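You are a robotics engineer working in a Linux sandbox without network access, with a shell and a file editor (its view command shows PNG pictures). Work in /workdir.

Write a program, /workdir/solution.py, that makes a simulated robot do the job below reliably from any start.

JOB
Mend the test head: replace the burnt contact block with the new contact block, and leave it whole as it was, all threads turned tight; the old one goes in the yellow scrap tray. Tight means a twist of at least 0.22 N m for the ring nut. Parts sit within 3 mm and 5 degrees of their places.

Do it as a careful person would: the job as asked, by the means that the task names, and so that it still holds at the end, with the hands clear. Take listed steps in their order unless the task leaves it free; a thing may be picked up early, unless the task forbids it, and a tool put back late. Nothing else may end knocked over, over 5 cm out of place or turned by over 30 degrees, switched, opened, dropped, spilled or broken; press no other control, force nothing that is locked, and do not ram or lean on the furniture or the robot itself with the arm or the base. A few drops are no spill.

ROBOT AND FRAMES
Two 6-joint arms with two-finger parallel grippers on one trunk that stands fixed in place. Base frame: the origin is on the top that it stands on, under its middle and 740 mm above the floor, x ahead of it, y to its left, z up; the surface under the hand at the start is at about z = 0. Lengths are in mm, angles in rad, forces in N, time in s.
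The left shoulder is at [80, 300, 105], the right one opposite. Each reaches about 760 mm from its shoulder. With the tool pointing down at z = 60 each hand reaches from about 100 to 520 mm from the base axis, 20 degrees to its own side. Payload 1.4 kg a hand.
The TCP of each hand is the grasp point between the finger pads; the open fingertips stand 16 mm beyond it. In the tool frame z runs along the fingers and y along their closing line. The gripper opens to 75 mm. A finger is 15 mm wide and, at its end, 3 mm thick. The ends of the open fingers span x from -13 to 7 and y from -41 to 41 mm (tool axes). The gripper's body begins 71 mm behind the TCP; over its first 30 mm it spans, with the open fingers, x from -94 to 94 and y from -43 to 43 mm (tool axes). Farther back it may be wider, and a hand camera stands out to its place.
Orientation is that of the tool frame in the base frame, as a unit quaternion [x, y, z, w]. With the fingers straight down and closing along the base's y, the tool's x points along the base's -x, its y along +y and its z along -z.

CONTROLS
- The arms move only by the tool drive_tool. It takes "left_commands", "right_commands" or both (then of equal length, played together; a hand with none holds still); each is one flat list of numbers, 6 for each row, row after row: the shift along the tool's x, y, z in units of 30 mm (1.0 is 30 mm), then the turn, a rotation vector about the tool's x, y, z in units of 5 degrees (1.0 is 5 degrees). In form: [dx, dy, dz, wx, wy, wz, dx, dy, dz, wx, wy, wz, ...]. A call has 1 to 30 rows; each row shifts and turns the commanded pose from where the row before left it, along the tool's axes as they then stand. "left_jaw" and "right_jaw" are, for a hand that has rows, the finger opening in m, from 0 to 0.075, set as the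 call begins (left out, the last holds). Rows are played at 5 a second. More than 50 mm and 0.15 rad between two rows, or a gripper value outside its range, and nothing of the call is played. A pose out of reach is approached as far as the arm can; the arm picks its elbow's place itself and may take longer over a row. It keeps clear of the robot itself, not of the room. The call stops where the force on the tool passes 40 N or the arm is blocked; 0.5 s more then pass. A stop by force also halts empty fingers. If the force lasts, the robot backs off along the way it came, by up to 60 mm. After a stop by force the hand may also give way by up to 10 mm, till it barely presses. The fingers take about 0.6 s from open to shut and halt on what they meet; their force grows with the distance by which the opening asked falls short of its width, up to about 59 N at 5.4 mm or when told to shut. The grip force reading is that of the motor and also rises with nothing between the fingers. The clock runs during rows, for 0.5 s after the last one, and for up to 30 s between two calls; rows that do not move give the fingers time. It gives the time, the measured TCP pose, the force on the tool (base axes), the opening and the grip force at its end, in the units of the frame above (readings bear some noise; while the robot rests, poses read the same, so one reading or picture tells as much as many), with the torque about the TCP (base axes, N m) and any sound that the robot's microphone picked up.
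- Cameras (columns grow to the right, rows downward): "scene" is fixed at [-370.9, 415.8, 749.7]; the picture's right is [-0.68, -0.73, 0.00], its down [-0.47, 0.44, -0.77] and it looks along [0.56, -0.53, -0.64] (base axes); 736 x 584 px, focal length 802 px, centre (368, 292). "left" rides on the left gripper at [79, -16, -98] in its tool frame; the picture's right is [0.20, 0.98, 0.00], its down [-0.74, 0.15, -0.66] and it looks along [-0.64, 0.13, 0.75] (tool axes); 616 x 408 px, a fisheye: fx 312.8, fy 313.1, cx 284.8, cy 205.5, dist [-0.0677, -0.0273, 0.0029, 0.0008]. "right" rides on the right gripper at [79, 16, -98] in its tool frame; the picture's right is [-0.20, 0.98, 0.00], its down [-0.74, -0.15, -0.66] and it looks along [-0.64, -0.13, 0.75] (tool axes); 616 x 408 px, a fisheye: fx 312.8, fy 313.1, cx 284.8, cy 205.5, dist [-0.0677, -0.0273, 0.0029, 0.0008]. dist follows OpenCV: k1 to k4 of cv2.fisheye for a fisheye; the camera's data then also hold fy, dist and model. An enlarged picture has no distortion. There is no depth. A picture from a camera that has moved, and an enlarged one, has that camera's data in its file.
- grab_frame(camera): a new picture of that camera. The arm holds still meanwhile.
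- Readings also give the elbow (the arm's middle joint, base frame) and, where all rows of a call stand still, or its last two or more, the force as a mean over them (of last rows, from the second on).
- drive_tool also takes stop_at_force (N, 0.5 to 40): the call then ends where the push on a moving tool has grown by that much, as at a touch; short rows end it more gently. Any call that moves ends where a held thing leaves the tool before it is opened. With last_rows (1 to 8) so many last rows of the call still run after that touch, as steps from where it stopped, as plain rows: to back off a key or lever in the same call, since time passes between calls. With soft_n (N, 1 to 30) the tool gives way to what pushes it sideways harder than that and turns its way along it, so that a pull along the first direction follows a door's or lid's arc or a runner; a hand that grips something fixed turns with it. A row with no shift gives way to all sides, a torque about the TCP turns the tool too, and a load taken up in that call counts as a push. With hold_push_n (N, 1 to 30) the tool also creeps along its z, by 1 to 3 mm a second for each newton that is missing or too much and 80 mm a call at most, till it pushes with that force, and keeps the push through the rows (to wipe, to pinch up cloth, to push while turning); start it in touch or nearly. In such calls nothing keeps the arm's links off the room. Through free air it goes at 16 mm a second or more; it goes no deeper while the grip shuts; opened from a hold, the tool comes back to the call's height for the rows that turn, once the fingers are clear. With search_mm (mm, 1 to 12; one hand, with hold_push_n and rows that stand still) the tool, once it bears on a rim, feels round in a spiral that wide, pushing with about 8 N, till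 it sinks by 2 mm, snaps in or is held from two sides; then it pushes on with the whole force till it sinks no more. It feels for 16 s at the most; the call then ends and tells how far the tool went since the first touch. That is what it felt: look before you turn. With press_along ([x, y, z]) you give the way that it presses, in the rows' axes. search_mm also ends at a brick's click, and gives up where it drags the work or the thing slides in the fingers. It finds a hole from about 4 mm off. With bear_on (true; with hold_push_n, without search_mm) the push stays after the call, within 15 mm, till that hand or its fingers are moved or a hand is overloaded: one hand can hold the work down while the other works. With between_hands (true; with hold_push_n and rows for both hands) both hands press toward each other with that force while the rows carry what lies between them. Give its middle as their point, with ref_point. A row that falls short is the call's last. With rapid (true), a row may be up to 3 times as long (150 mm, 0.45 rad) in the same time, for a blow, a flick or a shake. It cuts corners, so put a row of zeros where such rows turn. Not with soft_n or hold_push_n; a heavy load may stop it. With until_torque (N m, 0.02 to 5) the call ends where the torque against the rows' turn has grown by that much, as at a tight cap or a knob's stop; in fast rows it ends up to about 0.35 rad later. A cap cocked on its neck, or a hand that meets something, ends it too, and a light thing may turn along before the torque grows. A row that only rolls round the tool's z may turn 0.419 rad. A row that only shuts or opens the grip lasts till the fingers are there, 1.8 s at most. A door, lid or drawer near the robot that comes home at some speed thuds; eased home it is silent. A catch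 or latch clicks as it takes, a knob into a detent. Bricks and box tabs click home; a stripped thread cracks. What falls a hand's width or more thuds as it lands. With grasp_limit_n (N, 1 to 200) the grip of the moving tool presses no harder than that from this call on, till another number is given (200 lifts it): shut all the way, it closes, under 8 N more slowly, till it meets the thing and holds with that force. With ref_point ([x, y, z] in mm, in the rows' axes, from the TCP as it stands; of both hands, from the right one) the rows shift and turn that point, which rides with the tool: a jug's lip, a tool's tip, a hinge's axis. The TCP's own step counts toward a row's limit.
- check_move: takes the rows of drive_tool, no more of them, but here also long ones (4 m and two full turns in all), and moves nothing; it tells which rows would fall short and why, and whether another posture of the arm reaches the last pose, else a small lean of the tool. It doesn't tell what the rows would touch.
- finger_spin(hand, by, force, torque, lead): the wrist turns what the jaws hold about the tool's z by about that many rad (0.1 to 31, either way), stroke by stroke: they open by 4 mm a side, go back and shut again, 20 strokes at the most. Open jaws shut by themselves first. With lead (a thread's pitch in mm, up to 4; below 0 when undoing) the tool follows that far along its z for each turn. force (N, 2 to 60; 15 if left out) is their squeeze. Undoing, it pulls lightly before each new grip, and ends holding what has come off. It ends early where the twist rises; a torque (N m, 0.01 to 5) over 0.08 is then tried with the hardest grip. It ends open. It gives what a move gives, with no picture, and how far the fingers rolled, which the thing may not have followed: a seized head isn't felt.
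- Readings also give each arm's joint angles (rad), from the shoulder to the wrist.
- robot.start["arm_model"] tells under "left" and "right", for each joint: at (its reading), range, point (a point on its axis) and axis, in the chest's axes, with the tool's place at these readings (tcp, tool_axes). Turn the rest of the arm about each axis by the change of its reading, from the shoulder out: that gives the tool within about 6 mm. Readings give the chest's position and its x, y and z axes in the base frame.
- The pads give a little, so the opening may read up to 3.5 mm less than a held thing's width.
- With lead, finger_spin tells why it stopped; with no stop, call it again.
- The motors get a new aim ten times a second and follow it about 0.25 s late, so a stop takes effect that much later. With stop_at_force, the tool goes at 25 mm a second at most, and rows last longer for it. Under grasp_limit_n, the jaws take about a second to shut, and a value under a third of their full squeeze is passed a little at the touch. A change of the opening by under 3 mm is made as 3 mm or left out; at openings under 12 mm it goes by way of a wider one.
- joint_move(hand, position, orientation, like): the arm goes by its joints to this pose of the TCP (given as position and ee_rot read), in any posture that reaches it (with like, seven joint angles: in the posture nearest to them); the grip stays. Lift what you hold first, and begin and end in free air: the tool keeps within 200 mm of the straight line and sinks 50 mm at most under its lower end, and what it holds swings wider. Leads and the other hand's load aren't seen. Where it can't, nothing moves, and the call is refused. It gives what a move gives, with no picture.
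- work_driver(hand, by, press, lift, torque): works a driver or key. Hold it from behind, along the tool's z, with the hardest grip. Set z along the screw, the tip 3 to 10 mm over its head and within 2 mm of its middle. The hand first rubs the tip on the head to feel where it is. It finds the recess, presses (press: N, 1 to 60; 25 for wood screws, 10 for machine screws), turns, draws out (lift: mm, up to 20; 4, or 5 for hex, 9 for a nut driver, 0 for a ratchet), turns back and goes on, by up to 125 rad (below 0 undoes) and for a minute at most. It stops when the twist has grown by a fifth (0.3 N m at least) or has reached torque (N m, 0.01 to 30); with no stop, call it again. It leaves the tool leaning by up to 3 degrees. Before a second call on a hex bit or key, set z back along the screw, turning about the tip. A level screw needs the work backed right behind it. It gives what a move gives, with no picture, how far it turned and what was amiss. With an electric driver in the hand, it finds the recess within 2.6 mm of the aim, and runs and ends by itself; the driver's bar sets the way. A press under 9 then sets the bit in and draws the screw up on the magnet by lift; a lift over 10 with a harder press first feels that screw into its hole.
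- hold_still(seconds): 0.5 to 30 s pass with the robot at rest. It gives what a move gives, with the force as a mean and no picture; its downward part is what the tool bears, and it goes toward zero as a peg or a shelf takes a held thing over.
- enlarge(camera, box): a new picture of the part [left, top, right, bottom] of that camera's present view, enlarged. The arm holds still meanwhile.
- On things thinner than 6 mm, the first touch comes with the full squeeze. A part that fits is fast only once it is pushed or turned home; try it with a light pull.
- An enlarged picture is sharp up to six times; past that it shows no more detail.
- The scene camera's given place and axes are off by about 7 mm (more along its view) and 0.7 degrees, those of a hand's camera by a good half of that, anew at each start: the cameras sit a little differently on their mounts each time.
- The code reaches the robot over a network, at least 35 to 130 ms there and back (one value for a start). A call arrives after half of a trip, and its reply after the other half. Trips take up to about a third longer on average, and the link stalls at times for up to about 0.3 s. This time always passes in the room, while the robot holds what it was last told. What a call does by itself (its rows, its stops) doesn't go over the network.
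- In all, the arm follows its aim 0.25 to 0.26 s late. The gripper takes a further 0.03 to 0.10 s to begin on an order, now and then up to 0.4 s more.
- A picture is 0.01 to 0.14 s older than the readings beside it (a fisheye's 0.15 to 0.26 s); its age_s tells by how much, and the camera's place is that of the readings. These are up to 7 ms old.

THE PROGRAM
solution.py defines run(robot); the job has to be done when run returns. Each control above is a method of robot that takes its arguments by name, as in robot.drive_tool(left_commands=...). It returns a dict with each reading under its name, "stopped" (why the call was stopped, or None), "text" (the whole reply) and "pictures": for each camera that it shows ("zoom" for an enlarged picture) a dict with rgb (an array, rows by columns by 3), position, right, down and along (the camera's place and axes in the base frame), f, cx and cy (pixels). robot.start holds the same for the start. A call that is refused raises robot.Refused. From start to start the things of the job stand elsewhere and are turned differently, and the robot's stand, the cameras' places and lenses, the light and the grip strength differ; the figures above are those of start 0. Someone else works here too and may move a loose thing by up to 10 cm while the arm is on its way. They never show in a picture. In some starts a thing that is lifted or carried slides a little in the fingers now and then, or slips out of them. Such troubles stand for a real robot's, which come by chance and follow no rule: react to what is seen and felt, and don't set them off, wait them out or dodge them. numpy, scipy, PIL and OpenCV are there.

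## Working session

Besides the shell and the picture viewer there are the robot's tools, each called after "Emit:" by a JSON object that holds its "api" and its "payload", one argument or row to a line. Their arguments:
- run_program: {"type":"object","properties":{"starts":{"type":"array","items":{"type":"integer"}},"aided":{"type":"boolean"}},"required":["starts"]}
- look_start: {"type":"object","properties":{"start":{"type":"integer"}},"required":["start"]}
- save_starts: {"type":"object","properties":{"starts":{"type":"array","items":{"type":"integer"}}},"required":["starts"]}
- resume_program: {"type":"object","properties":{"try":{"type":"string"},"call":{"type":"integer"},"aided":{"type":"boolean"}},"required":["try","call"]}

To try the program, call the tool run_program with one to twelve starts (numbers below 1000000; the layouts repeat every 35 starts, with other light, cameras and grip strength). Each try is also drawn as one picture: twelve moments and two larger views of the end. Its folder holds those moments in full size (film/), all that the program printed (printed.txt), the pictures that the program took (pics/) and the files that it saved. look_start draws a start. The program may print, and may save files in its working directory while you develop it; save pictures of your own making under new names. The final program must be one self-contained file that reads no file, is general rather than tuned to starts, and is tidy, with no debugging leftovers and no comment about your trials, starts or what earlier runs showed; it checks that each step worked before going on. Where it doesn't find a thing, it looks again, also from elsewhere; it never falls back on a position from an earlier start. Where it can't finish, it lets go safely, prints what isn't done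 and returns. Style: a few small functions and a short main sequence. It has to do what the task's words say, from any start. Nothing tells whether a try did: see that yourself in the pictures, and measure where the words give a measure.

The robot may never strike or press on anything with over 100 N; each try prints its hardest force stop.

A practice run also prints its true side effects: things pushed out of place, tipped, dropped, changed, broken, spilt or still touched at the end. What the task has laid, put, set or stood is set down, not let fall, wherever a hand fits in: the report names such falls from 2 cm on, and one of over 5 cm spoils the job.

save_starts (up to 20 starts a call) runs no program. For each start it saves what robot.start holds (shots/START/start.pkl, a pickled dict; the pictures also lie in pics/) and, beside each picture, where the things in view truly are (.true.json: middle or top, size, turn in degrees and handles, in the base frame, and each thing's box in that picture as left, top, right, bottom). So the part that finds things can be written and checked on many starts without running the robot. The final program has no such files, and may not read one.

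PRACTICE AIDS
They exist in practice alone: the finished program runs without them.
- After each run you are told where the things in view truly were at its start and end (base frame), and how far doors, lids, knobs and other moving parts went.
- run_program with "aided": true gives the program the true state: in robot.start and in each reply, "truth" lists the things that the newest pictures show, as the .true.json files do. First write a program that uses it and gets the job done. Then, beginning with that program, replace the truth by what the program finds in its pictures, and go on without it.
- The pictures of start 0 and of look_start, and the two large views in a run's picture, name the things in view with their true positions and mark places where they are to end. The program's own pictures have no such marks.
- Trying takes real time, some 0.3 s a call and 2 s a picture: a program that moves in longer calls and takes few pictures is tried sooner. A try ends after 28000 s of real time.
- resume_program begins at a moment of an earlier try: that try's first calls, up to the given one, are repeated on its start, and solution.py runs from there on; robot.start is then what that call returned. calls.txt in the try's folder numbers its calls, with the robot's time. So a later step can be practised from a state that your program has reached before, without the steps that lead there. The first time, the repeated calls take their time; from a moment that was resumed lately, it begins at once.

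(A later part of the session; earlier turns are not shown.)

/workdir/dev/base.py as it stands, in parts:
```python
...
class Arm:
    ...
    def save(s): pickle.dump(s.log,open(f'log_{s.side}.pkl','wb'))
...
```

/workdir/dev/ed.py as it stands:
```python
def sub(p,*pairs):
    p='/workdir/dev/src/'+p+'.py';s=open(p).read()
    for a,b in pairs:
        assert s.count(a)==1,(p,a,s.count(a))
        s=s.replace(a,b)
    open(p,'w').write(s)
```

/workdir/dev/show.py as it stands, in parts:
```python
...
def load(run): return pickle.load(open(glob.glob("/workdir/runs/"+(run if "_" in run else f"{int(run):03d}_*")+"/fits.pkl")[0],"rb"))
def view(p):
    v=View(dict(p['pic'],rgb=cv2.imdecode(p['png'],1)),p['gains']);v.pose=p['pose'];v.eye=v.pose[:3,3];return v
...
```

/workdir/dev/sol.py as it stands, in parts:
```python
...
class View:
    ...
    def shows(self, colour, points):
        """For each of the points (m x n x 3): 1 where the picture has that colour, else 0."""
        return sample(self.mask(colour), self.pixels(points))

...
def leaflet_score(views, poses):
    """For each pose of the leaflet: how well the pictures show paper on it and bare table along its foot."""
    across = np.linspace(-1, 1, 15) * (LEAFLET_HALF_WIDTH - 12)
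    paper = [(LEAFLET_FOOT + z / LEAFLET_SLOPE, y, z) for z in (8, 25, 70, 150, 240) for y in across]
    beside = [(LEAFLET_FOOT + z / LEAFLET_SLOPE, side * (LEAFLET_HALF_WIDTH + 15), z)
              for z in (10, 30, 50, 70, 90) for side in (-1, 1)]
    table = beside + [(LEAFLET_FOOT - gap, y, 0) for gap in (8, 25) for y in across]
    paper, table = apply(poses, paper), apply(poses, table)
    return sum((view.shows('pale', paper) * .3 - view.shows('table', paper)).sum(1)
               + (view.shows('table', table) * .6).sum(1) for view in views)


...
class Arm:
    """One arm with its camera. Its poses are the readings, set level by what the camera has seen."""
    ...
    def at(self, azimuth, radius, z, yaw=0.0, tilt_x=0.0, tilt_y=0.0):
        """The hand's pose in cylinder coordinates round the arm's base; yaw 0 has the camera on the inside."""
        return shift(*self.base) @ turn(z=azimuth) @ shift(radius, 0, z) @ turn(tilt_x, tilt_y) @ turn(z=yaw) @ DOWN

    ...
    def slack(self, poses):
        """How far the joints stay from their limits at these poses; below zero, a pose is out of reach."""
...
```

```bash
cd /workdir/dev; python3 - <<'E'
from ed import sub
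sub('b_vision',("""    return sum((view.shows('pale', paper) * .3 - view.shows('table', paper)).sum(1)
               + (view.shows('table', table) * .6).sum(1) for view in views)
""","""    scores = [(view.shows('pale', paper) * .3 - view.shows('table', paper)).sum(1)
              + (view.shows('table', table) * .6).sum(1) for view in views]
    return np.average(scores, 0, [1 if view.fisheye is None else .4 for view in views])
"""))
E
cd ../runs; for s in 20 22 3; do echo "--- $s"; grep -n -m1 -A12 "INJECT dust hood" 034_start$s/log.txt | cut -c1-170; done; grep -l "has left the fingers" 0[23]*/log.txt | grep -v 034 | while read f; do if ! grep -q INJECT $f; then echo $f; grep -B2 -A3 "TROUBLE.*has left" $f | cut -c1-190; fi; done | head -60
```

```text
--- 20
16:[37 35] INJECT dust hood [48.  73.  81.3] y22.9 t0.3
17-[38 39] TROUBLE the dust hood has left the fingers [0.0, 74.9]
18-[38 39] Trying again: the dust hood has left the fingers.
19-[43 50] TROUBLE no way was found for the left arm [54.0, 74.9]
20-[43 50] TROUBLE no way was found for the left arm [54.0, 74.9]
21-[43 50] Trying again: no way was found for the left arm.
22-[44 54] TROUBLE no way was found for the left arm [70.1, 74.9]
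23-[44 54] TROUBLE no way was found for the left arm [70.1, 74.9]
24-[44 54] Trying again: no way was found for the left arm.
25-[45 59] TROUBLE no way was found for the left arm [74.9, 74.9]
26-[45 59] TROUBLE no way was found for the left arm [74.9, 74.9]
27-[45 59] Trying again: no way was found for the left arm.
28-[46 63] TROUBLE no way was found for the left arm [74.9, 74.9]
--- 22
219:[459 617] INJECT dust hood [ 0.4 -2.2 78.4] y0.5 t0.3
220-[460 621] TROUBLE the dust hood has left the fingers [53.9, 0.0]
221-[460 621] Trying again: the dust hood has left the fingers.
222-[465 634] TROUBLE no way was found for the right arm [53.9, 53.9]
223-[465 634] TROUBLE no way was found for the right arm [53.9, 53.9]
224-[465 634] Trying again: no way was found for the right arm.
225-[466 640] TROUBLE no way was found for the right arm [53.9, 70.1]
226-[466 640] TROUBLE no way was found for the right arm [53.9, 70.1]
227-[466 640] Trying again: no way was found for the right arm.
228-[467 646] TROUBLE no way was found for the right arm [53.9, 75.0]
229-[467 646] TROUBLE no way was found for the right arm [53.9, 75.0]
230-[467 646] Trying again: no way was found for the right arm.
231-[468 652] TROUBLE no way was found for the right arm [53.9, 75.0]
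--- 3
176:[375 503] INJECT dust hood [-6.1 -0.  88.6] y-0.0 t0.7
177-[376 506] TROUBLE the dust hood has left the fingers [0.0, 49.1]
178-[376 506] Trying again: the dust hood has left the fingers.
179-[381 515] TROUBLE no way was found for the left arm [54.1, 49.1]
180-[381 515] TROUBLE no way was found for the left arm [54.1, 49.1]
181-[381 515] Trying again: no way was found for the left arm.
182-[382 520] TROUBLE no way was found for the left arm [70.0, 49.1]
183-[382 520] TROUBLE no way was found for the left arm [70.0, 49.1]
184-[382 520] Trying again: no way was found for the left arm.
185-[383 524] TROUBLE no way was found for the left arm [75.0, 49.1]
186-[383 524] TROUBLE no way was found for the left arm [75.0, 49.1]
187-[383 524] Trying again: no way was found for the left arm.
188-[384 529] TROUBLE no way was found for the left arm [75.0, 49.1]
023_start24/log.txt
Trying again: no way was found.
[185 246]    stop: stopped in row 9 (right hand): the held thing left the tool; the commanded pose is now the measured one
[185 246] TROUBLE the new contact block has left the fingers
Trying again: the new contact block has left the fingers.
[188 250]   travel right [188.2 -90.9  94.3] y58.6 t0.3 miss [-1.4  0.  -0.2] cost 0.4 rank 0
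[192 251]  grasp new contact block right [ 0.  0. 19.] y90.0 t0.0 24
--
[241 316]   head [ 176.8 -201.3   -0.6] y-0.0 t0.0 m0.90 #36 lean [0.3 1.2] held [-0.1  1.1 65.1] y0.2 t0.3
[242 318]    stop: stopped in row 6 (right hand): the held thing left the tool; the commanded pose is now the measured one
[242 318] TROUBLE the new contact block has left the fingers
Trying again: the new contact block has left the fingers.
[245 324]   travel right [ 179.3 -200.4   94.8] y-19.6 t0.3 miss [ 1.6 -2.5  0.4] cost 3.2 rank 0
[247 325] TROUBLE no hand can take the new contact block
023_start4/log.txt
[88 127]   roll 249 False [173.3 196.3  73.3] y83.7 t0.6 [0.1, 0.7, 0.5] [0.0, -0.09, -0.03]
[92 134]    stop: stopped in row 19 (left hand): the held thing left the tool; the commanded pose is now the measured one
[92 134] TROUBLE the ring nut has left the fingers
Trying again: the ring nut has left the fingers.
[95 137]   travel left [246.5 427.8  97.2] y34.6 t0.3 miss [ 1.1 -1.   3.3] cost 0.3 rank 0
[98 138]  grasp ring nut left [ 0.   0.  30.5] y-165.0 t14.3 58
--
[253 339]   closed 56.4 [ 1.1 -0.9 28.5] y120.3 t0.7
[256 343]    stop: stopped in row 10 (left hand): the held thing left the tool; the commanded pose is now the measured one
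[256 343] TROUBLE the ring nut has left the fingers
Trying again: the ring nut has left the fingers.
[259 348]   travel left [213.8 484.5  97.2] y49.5 t0.5 miss [-1.2 -0.1  2.5] cost 0.3 rank 0
[266 355]   travel left [ 76.6 540.3 101.1] y85.8 t0.7 miss [1.5 1.  6.4] cost 0.3 rank 0
--
[282 370]   closed 56.8 [ 0.2  1.6 28.3] y-75.3 t0.6
[285 377]    stop: stopped in row 23 (left hand): the held thing left the tool; the commanded pose is now the measured one
[285 377] TROUBLE the ring nut has left the fingers
Trying again: the ring nut has left the fingers.
[288 381]   travel left [251.4 320.1  94.4] y65.5 t0.3 miss [ 0.8 -0.  -0.3] cost 1.5 rank 0
[292 382]  grasp ring nut left [ 0.  0. 30.] y15.0 t0.0 58
025_start4/log.txt
[276 362]   grip [ 0.2 -0.7 28. ] y119.9 t0.8 m0.69 #3
[288 374]   grip [ 0.5 -0.9 28. ] y119.9 t0.7 m0.69 #4
[293 379] TROUBLE the ring nut has left the fingers
[296 385]   travel left [ 49.6 555.1  96.1] y91.8 t0.6 miss [-1.4  1.   1.4] cost 0.4 rank 0
[299 386]  grasp ring nut left [ 0.  0. 30.] y-75.0 t0.0 58
[302 391]   travel left [ 46.6 554.9  68.9] y166.1 t2.2 miss [-0.3  1.5  0.1] cost 0.0 rank 0
--
[346 434]   grip [-0.1 -0.8 29.5] y-75.2 t0.3 m0.70 #9
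[355 444]    stop: stopped in row 2 (left hand): the held thing left the tool; the commanded pose is now the measured one
[355 444] TROUBLE the ring nut has left the fingers
[358 449]   travel left [ 69.2 547.1  94.7] y88.3 t0.4 miss [-0.1 -1.5  0. ] cost 0.3 rank 0
[361 450]  grasp ring nut left [ 0.  0. 30.] y-105.0 t0.0 58
[364 454]   travel left [ 85.8 533.5  67.6] y135.3 t1.8 miss [-1.5  1.6  0.4] cost 0.0 rank 0
--
[433 524]   spot ring nut True [ 80.2 534.8   4.2] y-118.4 t2.8 m0.76 #17
[439 531]   closed 56.4 [ 1.1 -0.2 28.4] y-104.6 t0.3
[440 532] TROUBLE the ring nut has left the fingers
[440 532] Stopped: the ring nut has left the fingers. Not done: extra.
[443 538] end real 321s cpu 3s
029_start24/log.txt
[237 298]   closed 33.2 [ 0.1  0.9 18.2] y-0.1 t0.4
[240 304]    stop: stopped in row 17 (right hand): the held thing left the tool; the commanded pose is now the measured one
[240 304] TROUBLE the new contact block has left the fingers
[240 304] Trying again: the new contact block has left the fingers.
```

```bash
cd /workdir/dev; grep -n -m1 -A32 "INJECT dust hood" ../runs/034_start14/log.txt | cut -c1-150; cat show.py; python3 show.py 034_start14 3 420 9 10 11 12 13 14
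```

```text
16:[36 34] INJECT dust hood [90.  83.7 59.3] y8.3 t0.2
17-[37 39] TROUBLE the dust hood has left the fingers [0.0, 74.9]
18-[37 39] Trying again: the dust hood has left the fingers.
19-[41 44]   travel left [257.1 175.1 154.1] y-32.4 t0.2 miss [ 0.1 -1.4  0.1] cost 0.7 rank 0
20-[43 45]   spot dust hood True [286.5 161.9   1.5] y9.5 t5.4 m0.60 #10
21-[44 45]  grasp dust hood left [ 0.8 -0.8 62.9] y-45.0 t7.5 clear 106
22-[46 48]   travel left [281.7 162.4 100.7] y-35.2 t2.6 miss [0.1 0.1 1.4] cost 0.0 rank 0
23-[48 49]   spot dust hood True [280.3 165.9  19.4] y9.3 t12.2 m0.58 #11
24-[54 56] TROUBLE the fingers did not get down beside the dust hood [41.0, 74.9]
25-[54 56] Trying again: the fingers did not get down beside the dust hood.
26-[57 59]   travel left [281.1 164.7 121.8] y-31.7 t1.4 miss [1.5 0.7 7.4] cost 0.4 rank 0
27-[59 60]   spot dust hood True [287.3 153.4  28. ] y8.6 t21.0 m0.62 #12
28-[61 61]  grasp dust hood left [ 1.7 -3.  62.3] y-60.0 t22.5 clear 95
29-[63 64]   travel left [275.9 166.9 123.1] y-50.5 t1.0 miss [1.4 0.1 0.7] cost 0.0 rank 0
30-[65 65]   spot dust hood True [296.2 130.9  23.6] y-175.8 t79.6 m0.55 #13
31-[66 65]  grasp dust hood left [ 0.   6.4 60.4] y90.0 t45.0 clear 120
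32-[68 69]   travel left [291.  191.2  75.5] y-85.6 t33.8 miss [-2.   0.1  1.1] cost 0.0 rank 0
33-[70 70]   spot dust hood False [296.2 130.9  23.6] y-175.8 t79.6 m0.55 #14
34-[70 70] TROUBLE the dust hood is no longer there [54.0, 74.9]
35-[70 70] Trying again: the dust hood is no longer there.
36-[73 76]   travel left [295.2 130.4 117.6] y-35.9 t0.8 miss [-0.5  1.  -1. ] cost 0.4 rank 0
37-[75 77]   spot dust hood True [282.1 167.7  20.9] y-176.1 t13.8 m0.62 #15
38-[77 79]  grasp dust hood left [-2.2  0.6 62.7] y165.0 t15.0 clear 105
39-[79 81]   travel left [272.4 175.4 116.8] y-12.2 t5.5 miss [ 0.6  0.1 -0.5] cost 0.0 rank 0
40-[81 82]   spot dust hood True [286.8 173.8  14.6] y-175.5 t16.5 m0.78 #16
41-[88 90]   shut 0.0
42-[89 91] TROUBLE the fingers did not close on the dust hood [53.5, 74.9]
43-[89 91] Trying again: the fingers did not close on the dust hood.
44-[92 95]   travel left [287.  173.3 111.3] y-28.5 t0.6 miss [0.4 0.3 1.7] cost 0.4 rank 0
45-[94 96]   spot dust hood True [303.2 200.8  25.6] y-175.0 t21.3 m0.55 #17
46-[96 98]  grasp dust hood left [-2.2  0.6 62.7] y165.0 t15.0 clear 93
47-[98 100]   travel left [282.6 201.3 117.8] y-10.1 t5.7 miss [ 0.   1.3 -2. ] cost 0.0 rank 0
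48-[100 102]   spot dust hood True [305.6 203.7  26.2] y-174.6 t24.6 m0.55 #18
"""show.py RUN cols width id...   draws the fits on the pictures"""
import sys,glob,pickle
from sol import *
def load(run): return pickle.load(open(glob.glob("/workdir/runs/"+(run if "_" in run else f"{int(run):03d}_*")+"/fits.pkl")[0],"rb"))
def view(p):
    v=View(dict(p['pic'],rgb=cv2.imdecode(p['png'],1)),p['gains']);v.pose=p['pose'];v.eye=v.pose[:3,3];return v
def draw(v,pose,edges,im,col=(255,255,0),sc=1):
    for p in v.pixels(apply(pose,outline(v,pose,edges)[0])): cv2.circle(im,tuple(np.round(((p+.5)*sc-.5)*16).astype(int).tolist()),14,col,-1,cv2.LINE_AA,4)
def sheet(ims,cols,w,out='/workdir/dev/m.png'):
    ims=[cv2.resize(i,(w,int(i.shape[0]*w/i.shape[1])),interpolation=cv2.INTER_AREA) for i in ims]
    H=max(i.shape[0] for i in ims);M=np.zeros((H*((len(ims)+cols-1)//cols),w*cols,3),np.uint8)
    for k,i in enumerate(ims): M[k//cols*H:k//cols*H+i.shape[0],k%cols*w:k%cols*w+w]=i
    cv2.imwrite(out,M[...,::-1])
if __name__=='__main__':
    PICS,FITS=load(sys.argv[1]);ims=[]
    for i in map(int,sys.argv[4:]):
        v=view(PICS[i]);im=np.clip(v.image*1.15,0,255).astype(np.uint8);best={}
        for f in FITS:
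            k=f['edges'][0][1:]+(len(f['edges']),)
            if f['id']==i and f['match']>=best.get(k,{'match':-1})['match']: best[k]=f
        for f in best.values(): v.screens=f['screens'];draw(v,f['pose'],f['edges'],im,(255,255,0) if f['match']>.45 else (255,0,255))
        cv2.putText(im,f"#{i} "+' '.join(f"{f['match']:.2f}" for f in best.values()),(5,25),0,.8,(255,255,255),2);ims.append(im)
    sheet(ims,int(sys.argv[2]),int(sys.argv[3]))
```

View /workdir/dev/m.png

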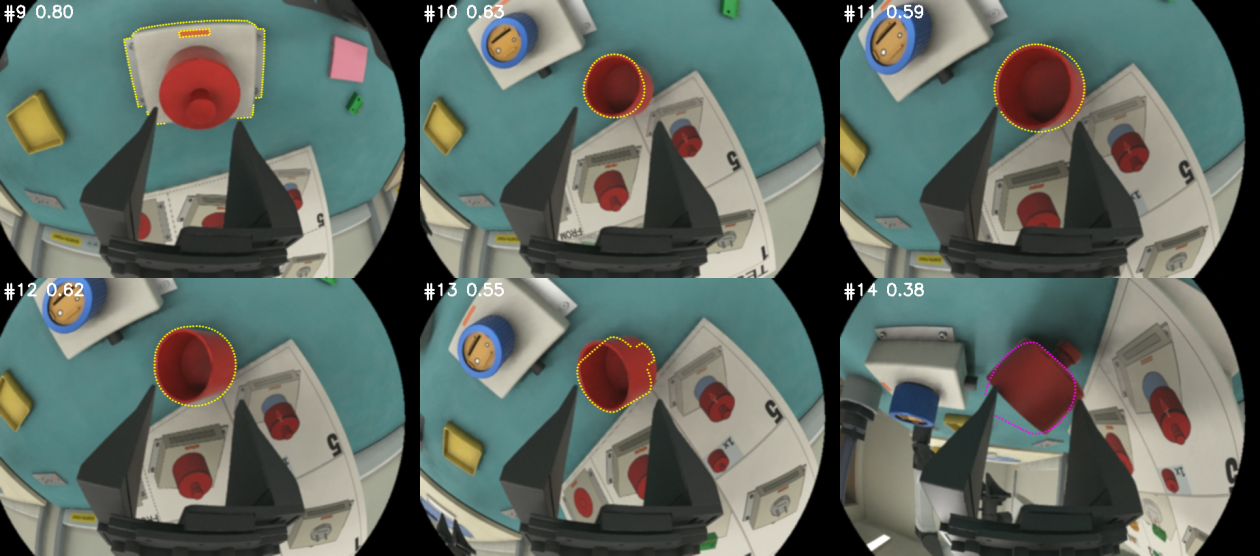

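```bash
cd /workdir/dev; grep -n "INJECT" ../runs/034_start26/log.txt | cut -c1-150; grep -A14 "INJECT guide plate" ../runs/034_start26/log.txt | tail -15| cut -c1-150; for s in 31 19; do grep -B1 -A7 INJECT ../runs/034_start$s/log.txt | tail -9 | cut -c1-150; grep leaflet ../runs/034_start$s/log.txt; done
```

```text
48:[112 154] INJECT guide plate [ 63.5 326.8  48.4] y99.5 t0.5
[112 154] INJECT guide plate [ 63.5 326.8  48.4] y99.5 t0.5
[113 162] TROUBLE the guide plate has left the fingers [0.0, 75.0]
[113 162] Trying again: the guide plate has left the fingers.
[117 168]   travel left [268.6 366.6 145.6] y17.6 t0.2 miss [ 2.8  0.9 -1. ] cost 0.9 rank 0
[119 169]   spot guide plate False [265.6 366.6  51.6] y95.8 t0.6 m0.00 #14
[121 173]   travel left [247.9 429.1 135.1] y34.3 t0.3 miss [-7.  -0.4  0.1] cost 0.7 rank 0
[124 176]   travel left [313.4 343.1  95.7] y9.5 t0.3 miss [ 1.6 -4.4  0.7] cost 0.4 rank 0
[126 177]   spot guide plate False [312.5 338.5  -0. ] y95.8 t0.6 m0.00 #16
[128 182]   travel left [258.4 432.8 132.9] y33.9 t0.2 miss [ 3.8  2.4 -2.1] cost 0.7 rank 0
[130 186]   travel right [ 217.2 -189.    94. ] y34.4 t0.2 miss [ 1.9  0.2 -1. ] cost 0.4 rank 0
[132 187]   spot guide plate False [ 215.5 -189.9   -0. ] y95.8 t0.6 m0.00 #17
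[134 190]   travel right [ 209.8 -173.2   94.6] y40.2 t0.3 miss [-3.7 -0.5 -0.4] cost 0.4 rank 0
[136 191]   spot guide plate False [ 213.  -171.2    0. ] y95.8 t0.6 m0.00 #18
[138 197]   travel right [ 335.3 -241.8   96.6] y12.6 t0.6 miss [ 1.4 -2.3  1.6] cost 0.4 rank 0
[140 198]   spot guide plate False [ 334.4 -244.4    0. ] y95.8 t0.6 m0.00 #19
[32 33]   closed 20.7 [ 0.  -0.1 62.2] y-45.1 t0.2
[36 35] INJECT dust hood [158.5 268.   37.2] y-2.0 t0.9
[37 42] TROUBLE the dust hood has left the fingers [0.0, 75.1]
[37 42] Trying again: the dust hood has left the fingers.
[41 49]   travel left [320.9 378.6 132.2] y16.3 t0.3 miss [ 0.1 -1.9  1.2] cost 0.7 rank 0
[43 50]   spot dust hood True [381.7 279.2  20.2] y-0.1 t2.3 m0.94 #10
[43 50] TROUBLE no hand can take the dust hood [54.0, 75.1]
[43 50] Trying again: no hand can take the dust hood.
[46 54]   travel left [309.8 283.8 138.1] y-3.5 t0.5 miss [-2.   0.  -2.1] cost 5.3 rank 0
[0 0] leaflet [490.   67.5   0. ] y12.6 t0.0
[15 14] leaflet [490.   67.5   0. ] y12.6 t0.0
[235 317]   closed 23.5 [ 1.9  0.2 17.5] y-90.1 t0.2
[239 318] INJECT new contact block [65.3 19.3 76.5] y33.5 t0.9
[240 328] TROUBLE the new contact block has left the fingers [0.0, 39.5]
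[240 328] Trying again: the new contact block has left the fingers.
[244 332]   travel left [235.4 111.4 172.2] y-47.5 t0.2 miss [-0.   2.5 -0.2] cost 2.0 rank 0
[246 333]   spot new contact block True [342.8 135.7  -0.7] y64.7 t4.2 m0.87 #28
[246 333] TROUBLE no hand can take the new contact block [54.0, 39.5]
[246 333] Trying again: no hand can take the new contact block.
[249 339]   travel left [309.5 141.8  98.4] y-10.6 t0.7 miss [ 1.2 -0.2  4. ] cost 2.1 rank 0
[0 0] leaflet [465. 180.   0.] y-1.1 t0.0
[15 14] leaflet [465. 180.   0.] y-1.1 t0.0
```

```bash
cd /workdir/dev; python3 show.py 034_start26 2 560 14 16; cp m.png m1.png; python3 show.py 034_start31 2 560 10 11; python3 -c "
from PIL import Image
a,b=Image.open('m1.png'),Image.open('m.png');o=Image.new('RGB',(a.width,a.height*2));o.paste(a,(0,0));o.paste(b,(0,a.height));o.save('m.png')"
```

```text
(no output)
```

View /workdir/dev/m.png

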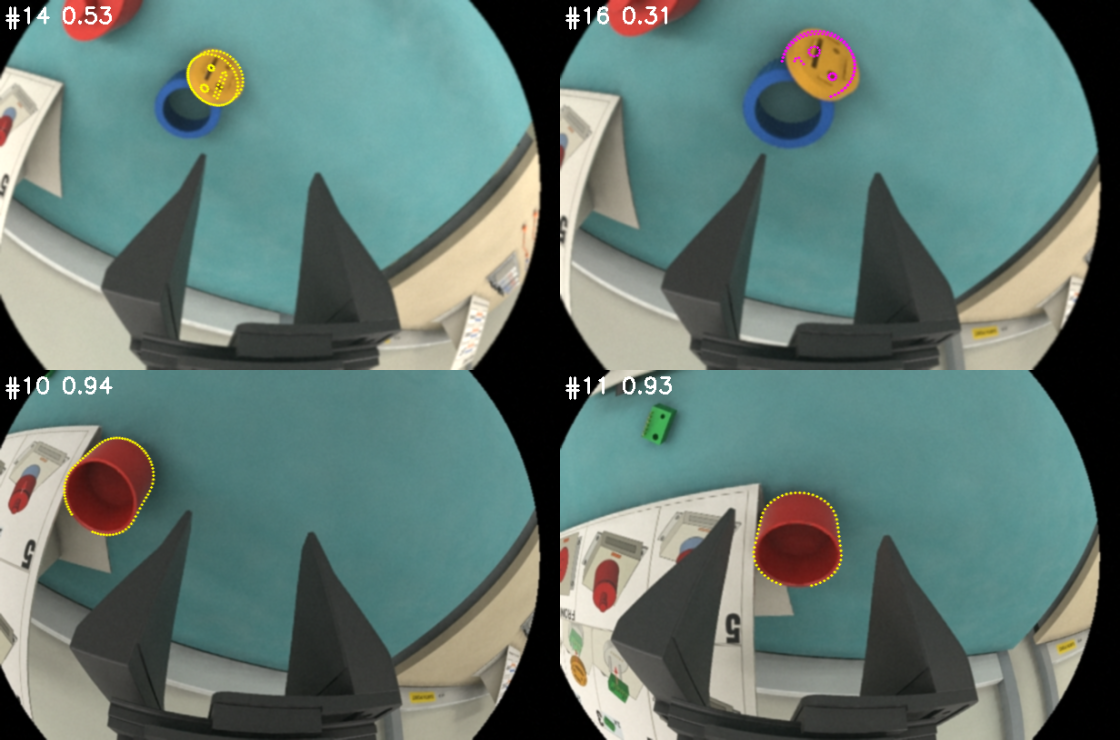

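```bash
cd /workdir/dev; cat ../runs/03[0-2]_*/log.txt ../runs/029_*/log.txt | python3 -c "
import sys,re,numpy as np
R={}
for l in sys.stdin:
    m=re.search(r'spot (.*) True \[(.*)\] y(\S+) t(\S+) m(\S+)',l)
    if m:
        p=list(map(float,m[2].split()));R.setdefault(m[1],[]).append((p[2],float(m[4]),float(m[5])))
for k,v in R.items():
    v=np.array(v);print(k,len(v),'z',np.percentile(v[:,0],[0,2,10,50,90,98,100]).round(0),'t',np.percentile(v[:,1],[50,90,98]).round(0),'m',np.percentile(v[:,2],[0,2,10,50]).round(2))
"; python3 - <<'E'
from sol import *
import pickle
class R: pass
r=R();r.start=pickle.load(open('../shots/0/start.pkl','rb'));a=Arm(r,'left')
for rad in (130,150,200,250,300,350,400,450):
    z=np.arange(0,300,2.);print(rad,[z[a.slack(a.at(0,rad,z,yaw,0,t))>0].max(initial=-1) for yaw in (0,1.57) for t in (0,-.2)])
E
```

```text
scrap tray 18 z [-1. -0.  0.  2.  5.  6.  6.] t [2. 4. 5.] m [0.79 0.79 0.79 0.87]
burnt contact block 18 z [ 2.  2.  2.  5.  9.  9. 10.] t [2. 3. 4.] m [0.87 0.87 0.89 0.98]
new contact block 58 z [-9. -4. -2. -0.  7. 17. 18.] t [2. 5. 6.] m [0.61 0.82 0.9  0.98]
guide plate 26 z [-1. -1. -1.  1.  4. 14. 25.] t [ 2.  2. 91.] m [0.83 0.84 0.85 0.88]
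ring nut 25 z [-2. -2. -1.  0.  2.  4.  4.] t [1. 2. 2.] m [0.81 0.84 0.89 0.95]
dust hood 25 z [-3. -2. -1. -0.  1.  2.  2.] t [1. 2. 2.] m [0.81 0.81 0.83 0.94]
130 [np.float64(162.0), np.float64(190.0), np.float64(146.0), np.float64(174.0)]
150 [np.float64(168.0), np.float64(200.0), np.float64(154.0), np.float64(188.0)]
200 [np.float64(178.0), np.float64(218.0), np.float64(172.0), np.float64(214.0)]
250 [np.float64(178.0), np.float64(224.0), np.float64(178.0), np.float64(228.0)]
300 [np.float64(168.0), np.float64(220.0), np.float64(176.0), np.float64(232.0)]
350 [np.float64(146.0), np.float64(206.0), np.float64(164.0), np.float64(226.0)]
400 [np.float64(110.0), np.float64(180.0), np.float64(142.0), np.float64(210.0)]
450 [np.float64(34.0), np.float64(130.0), np.float64(104.0), np.float64(184.0)]
```

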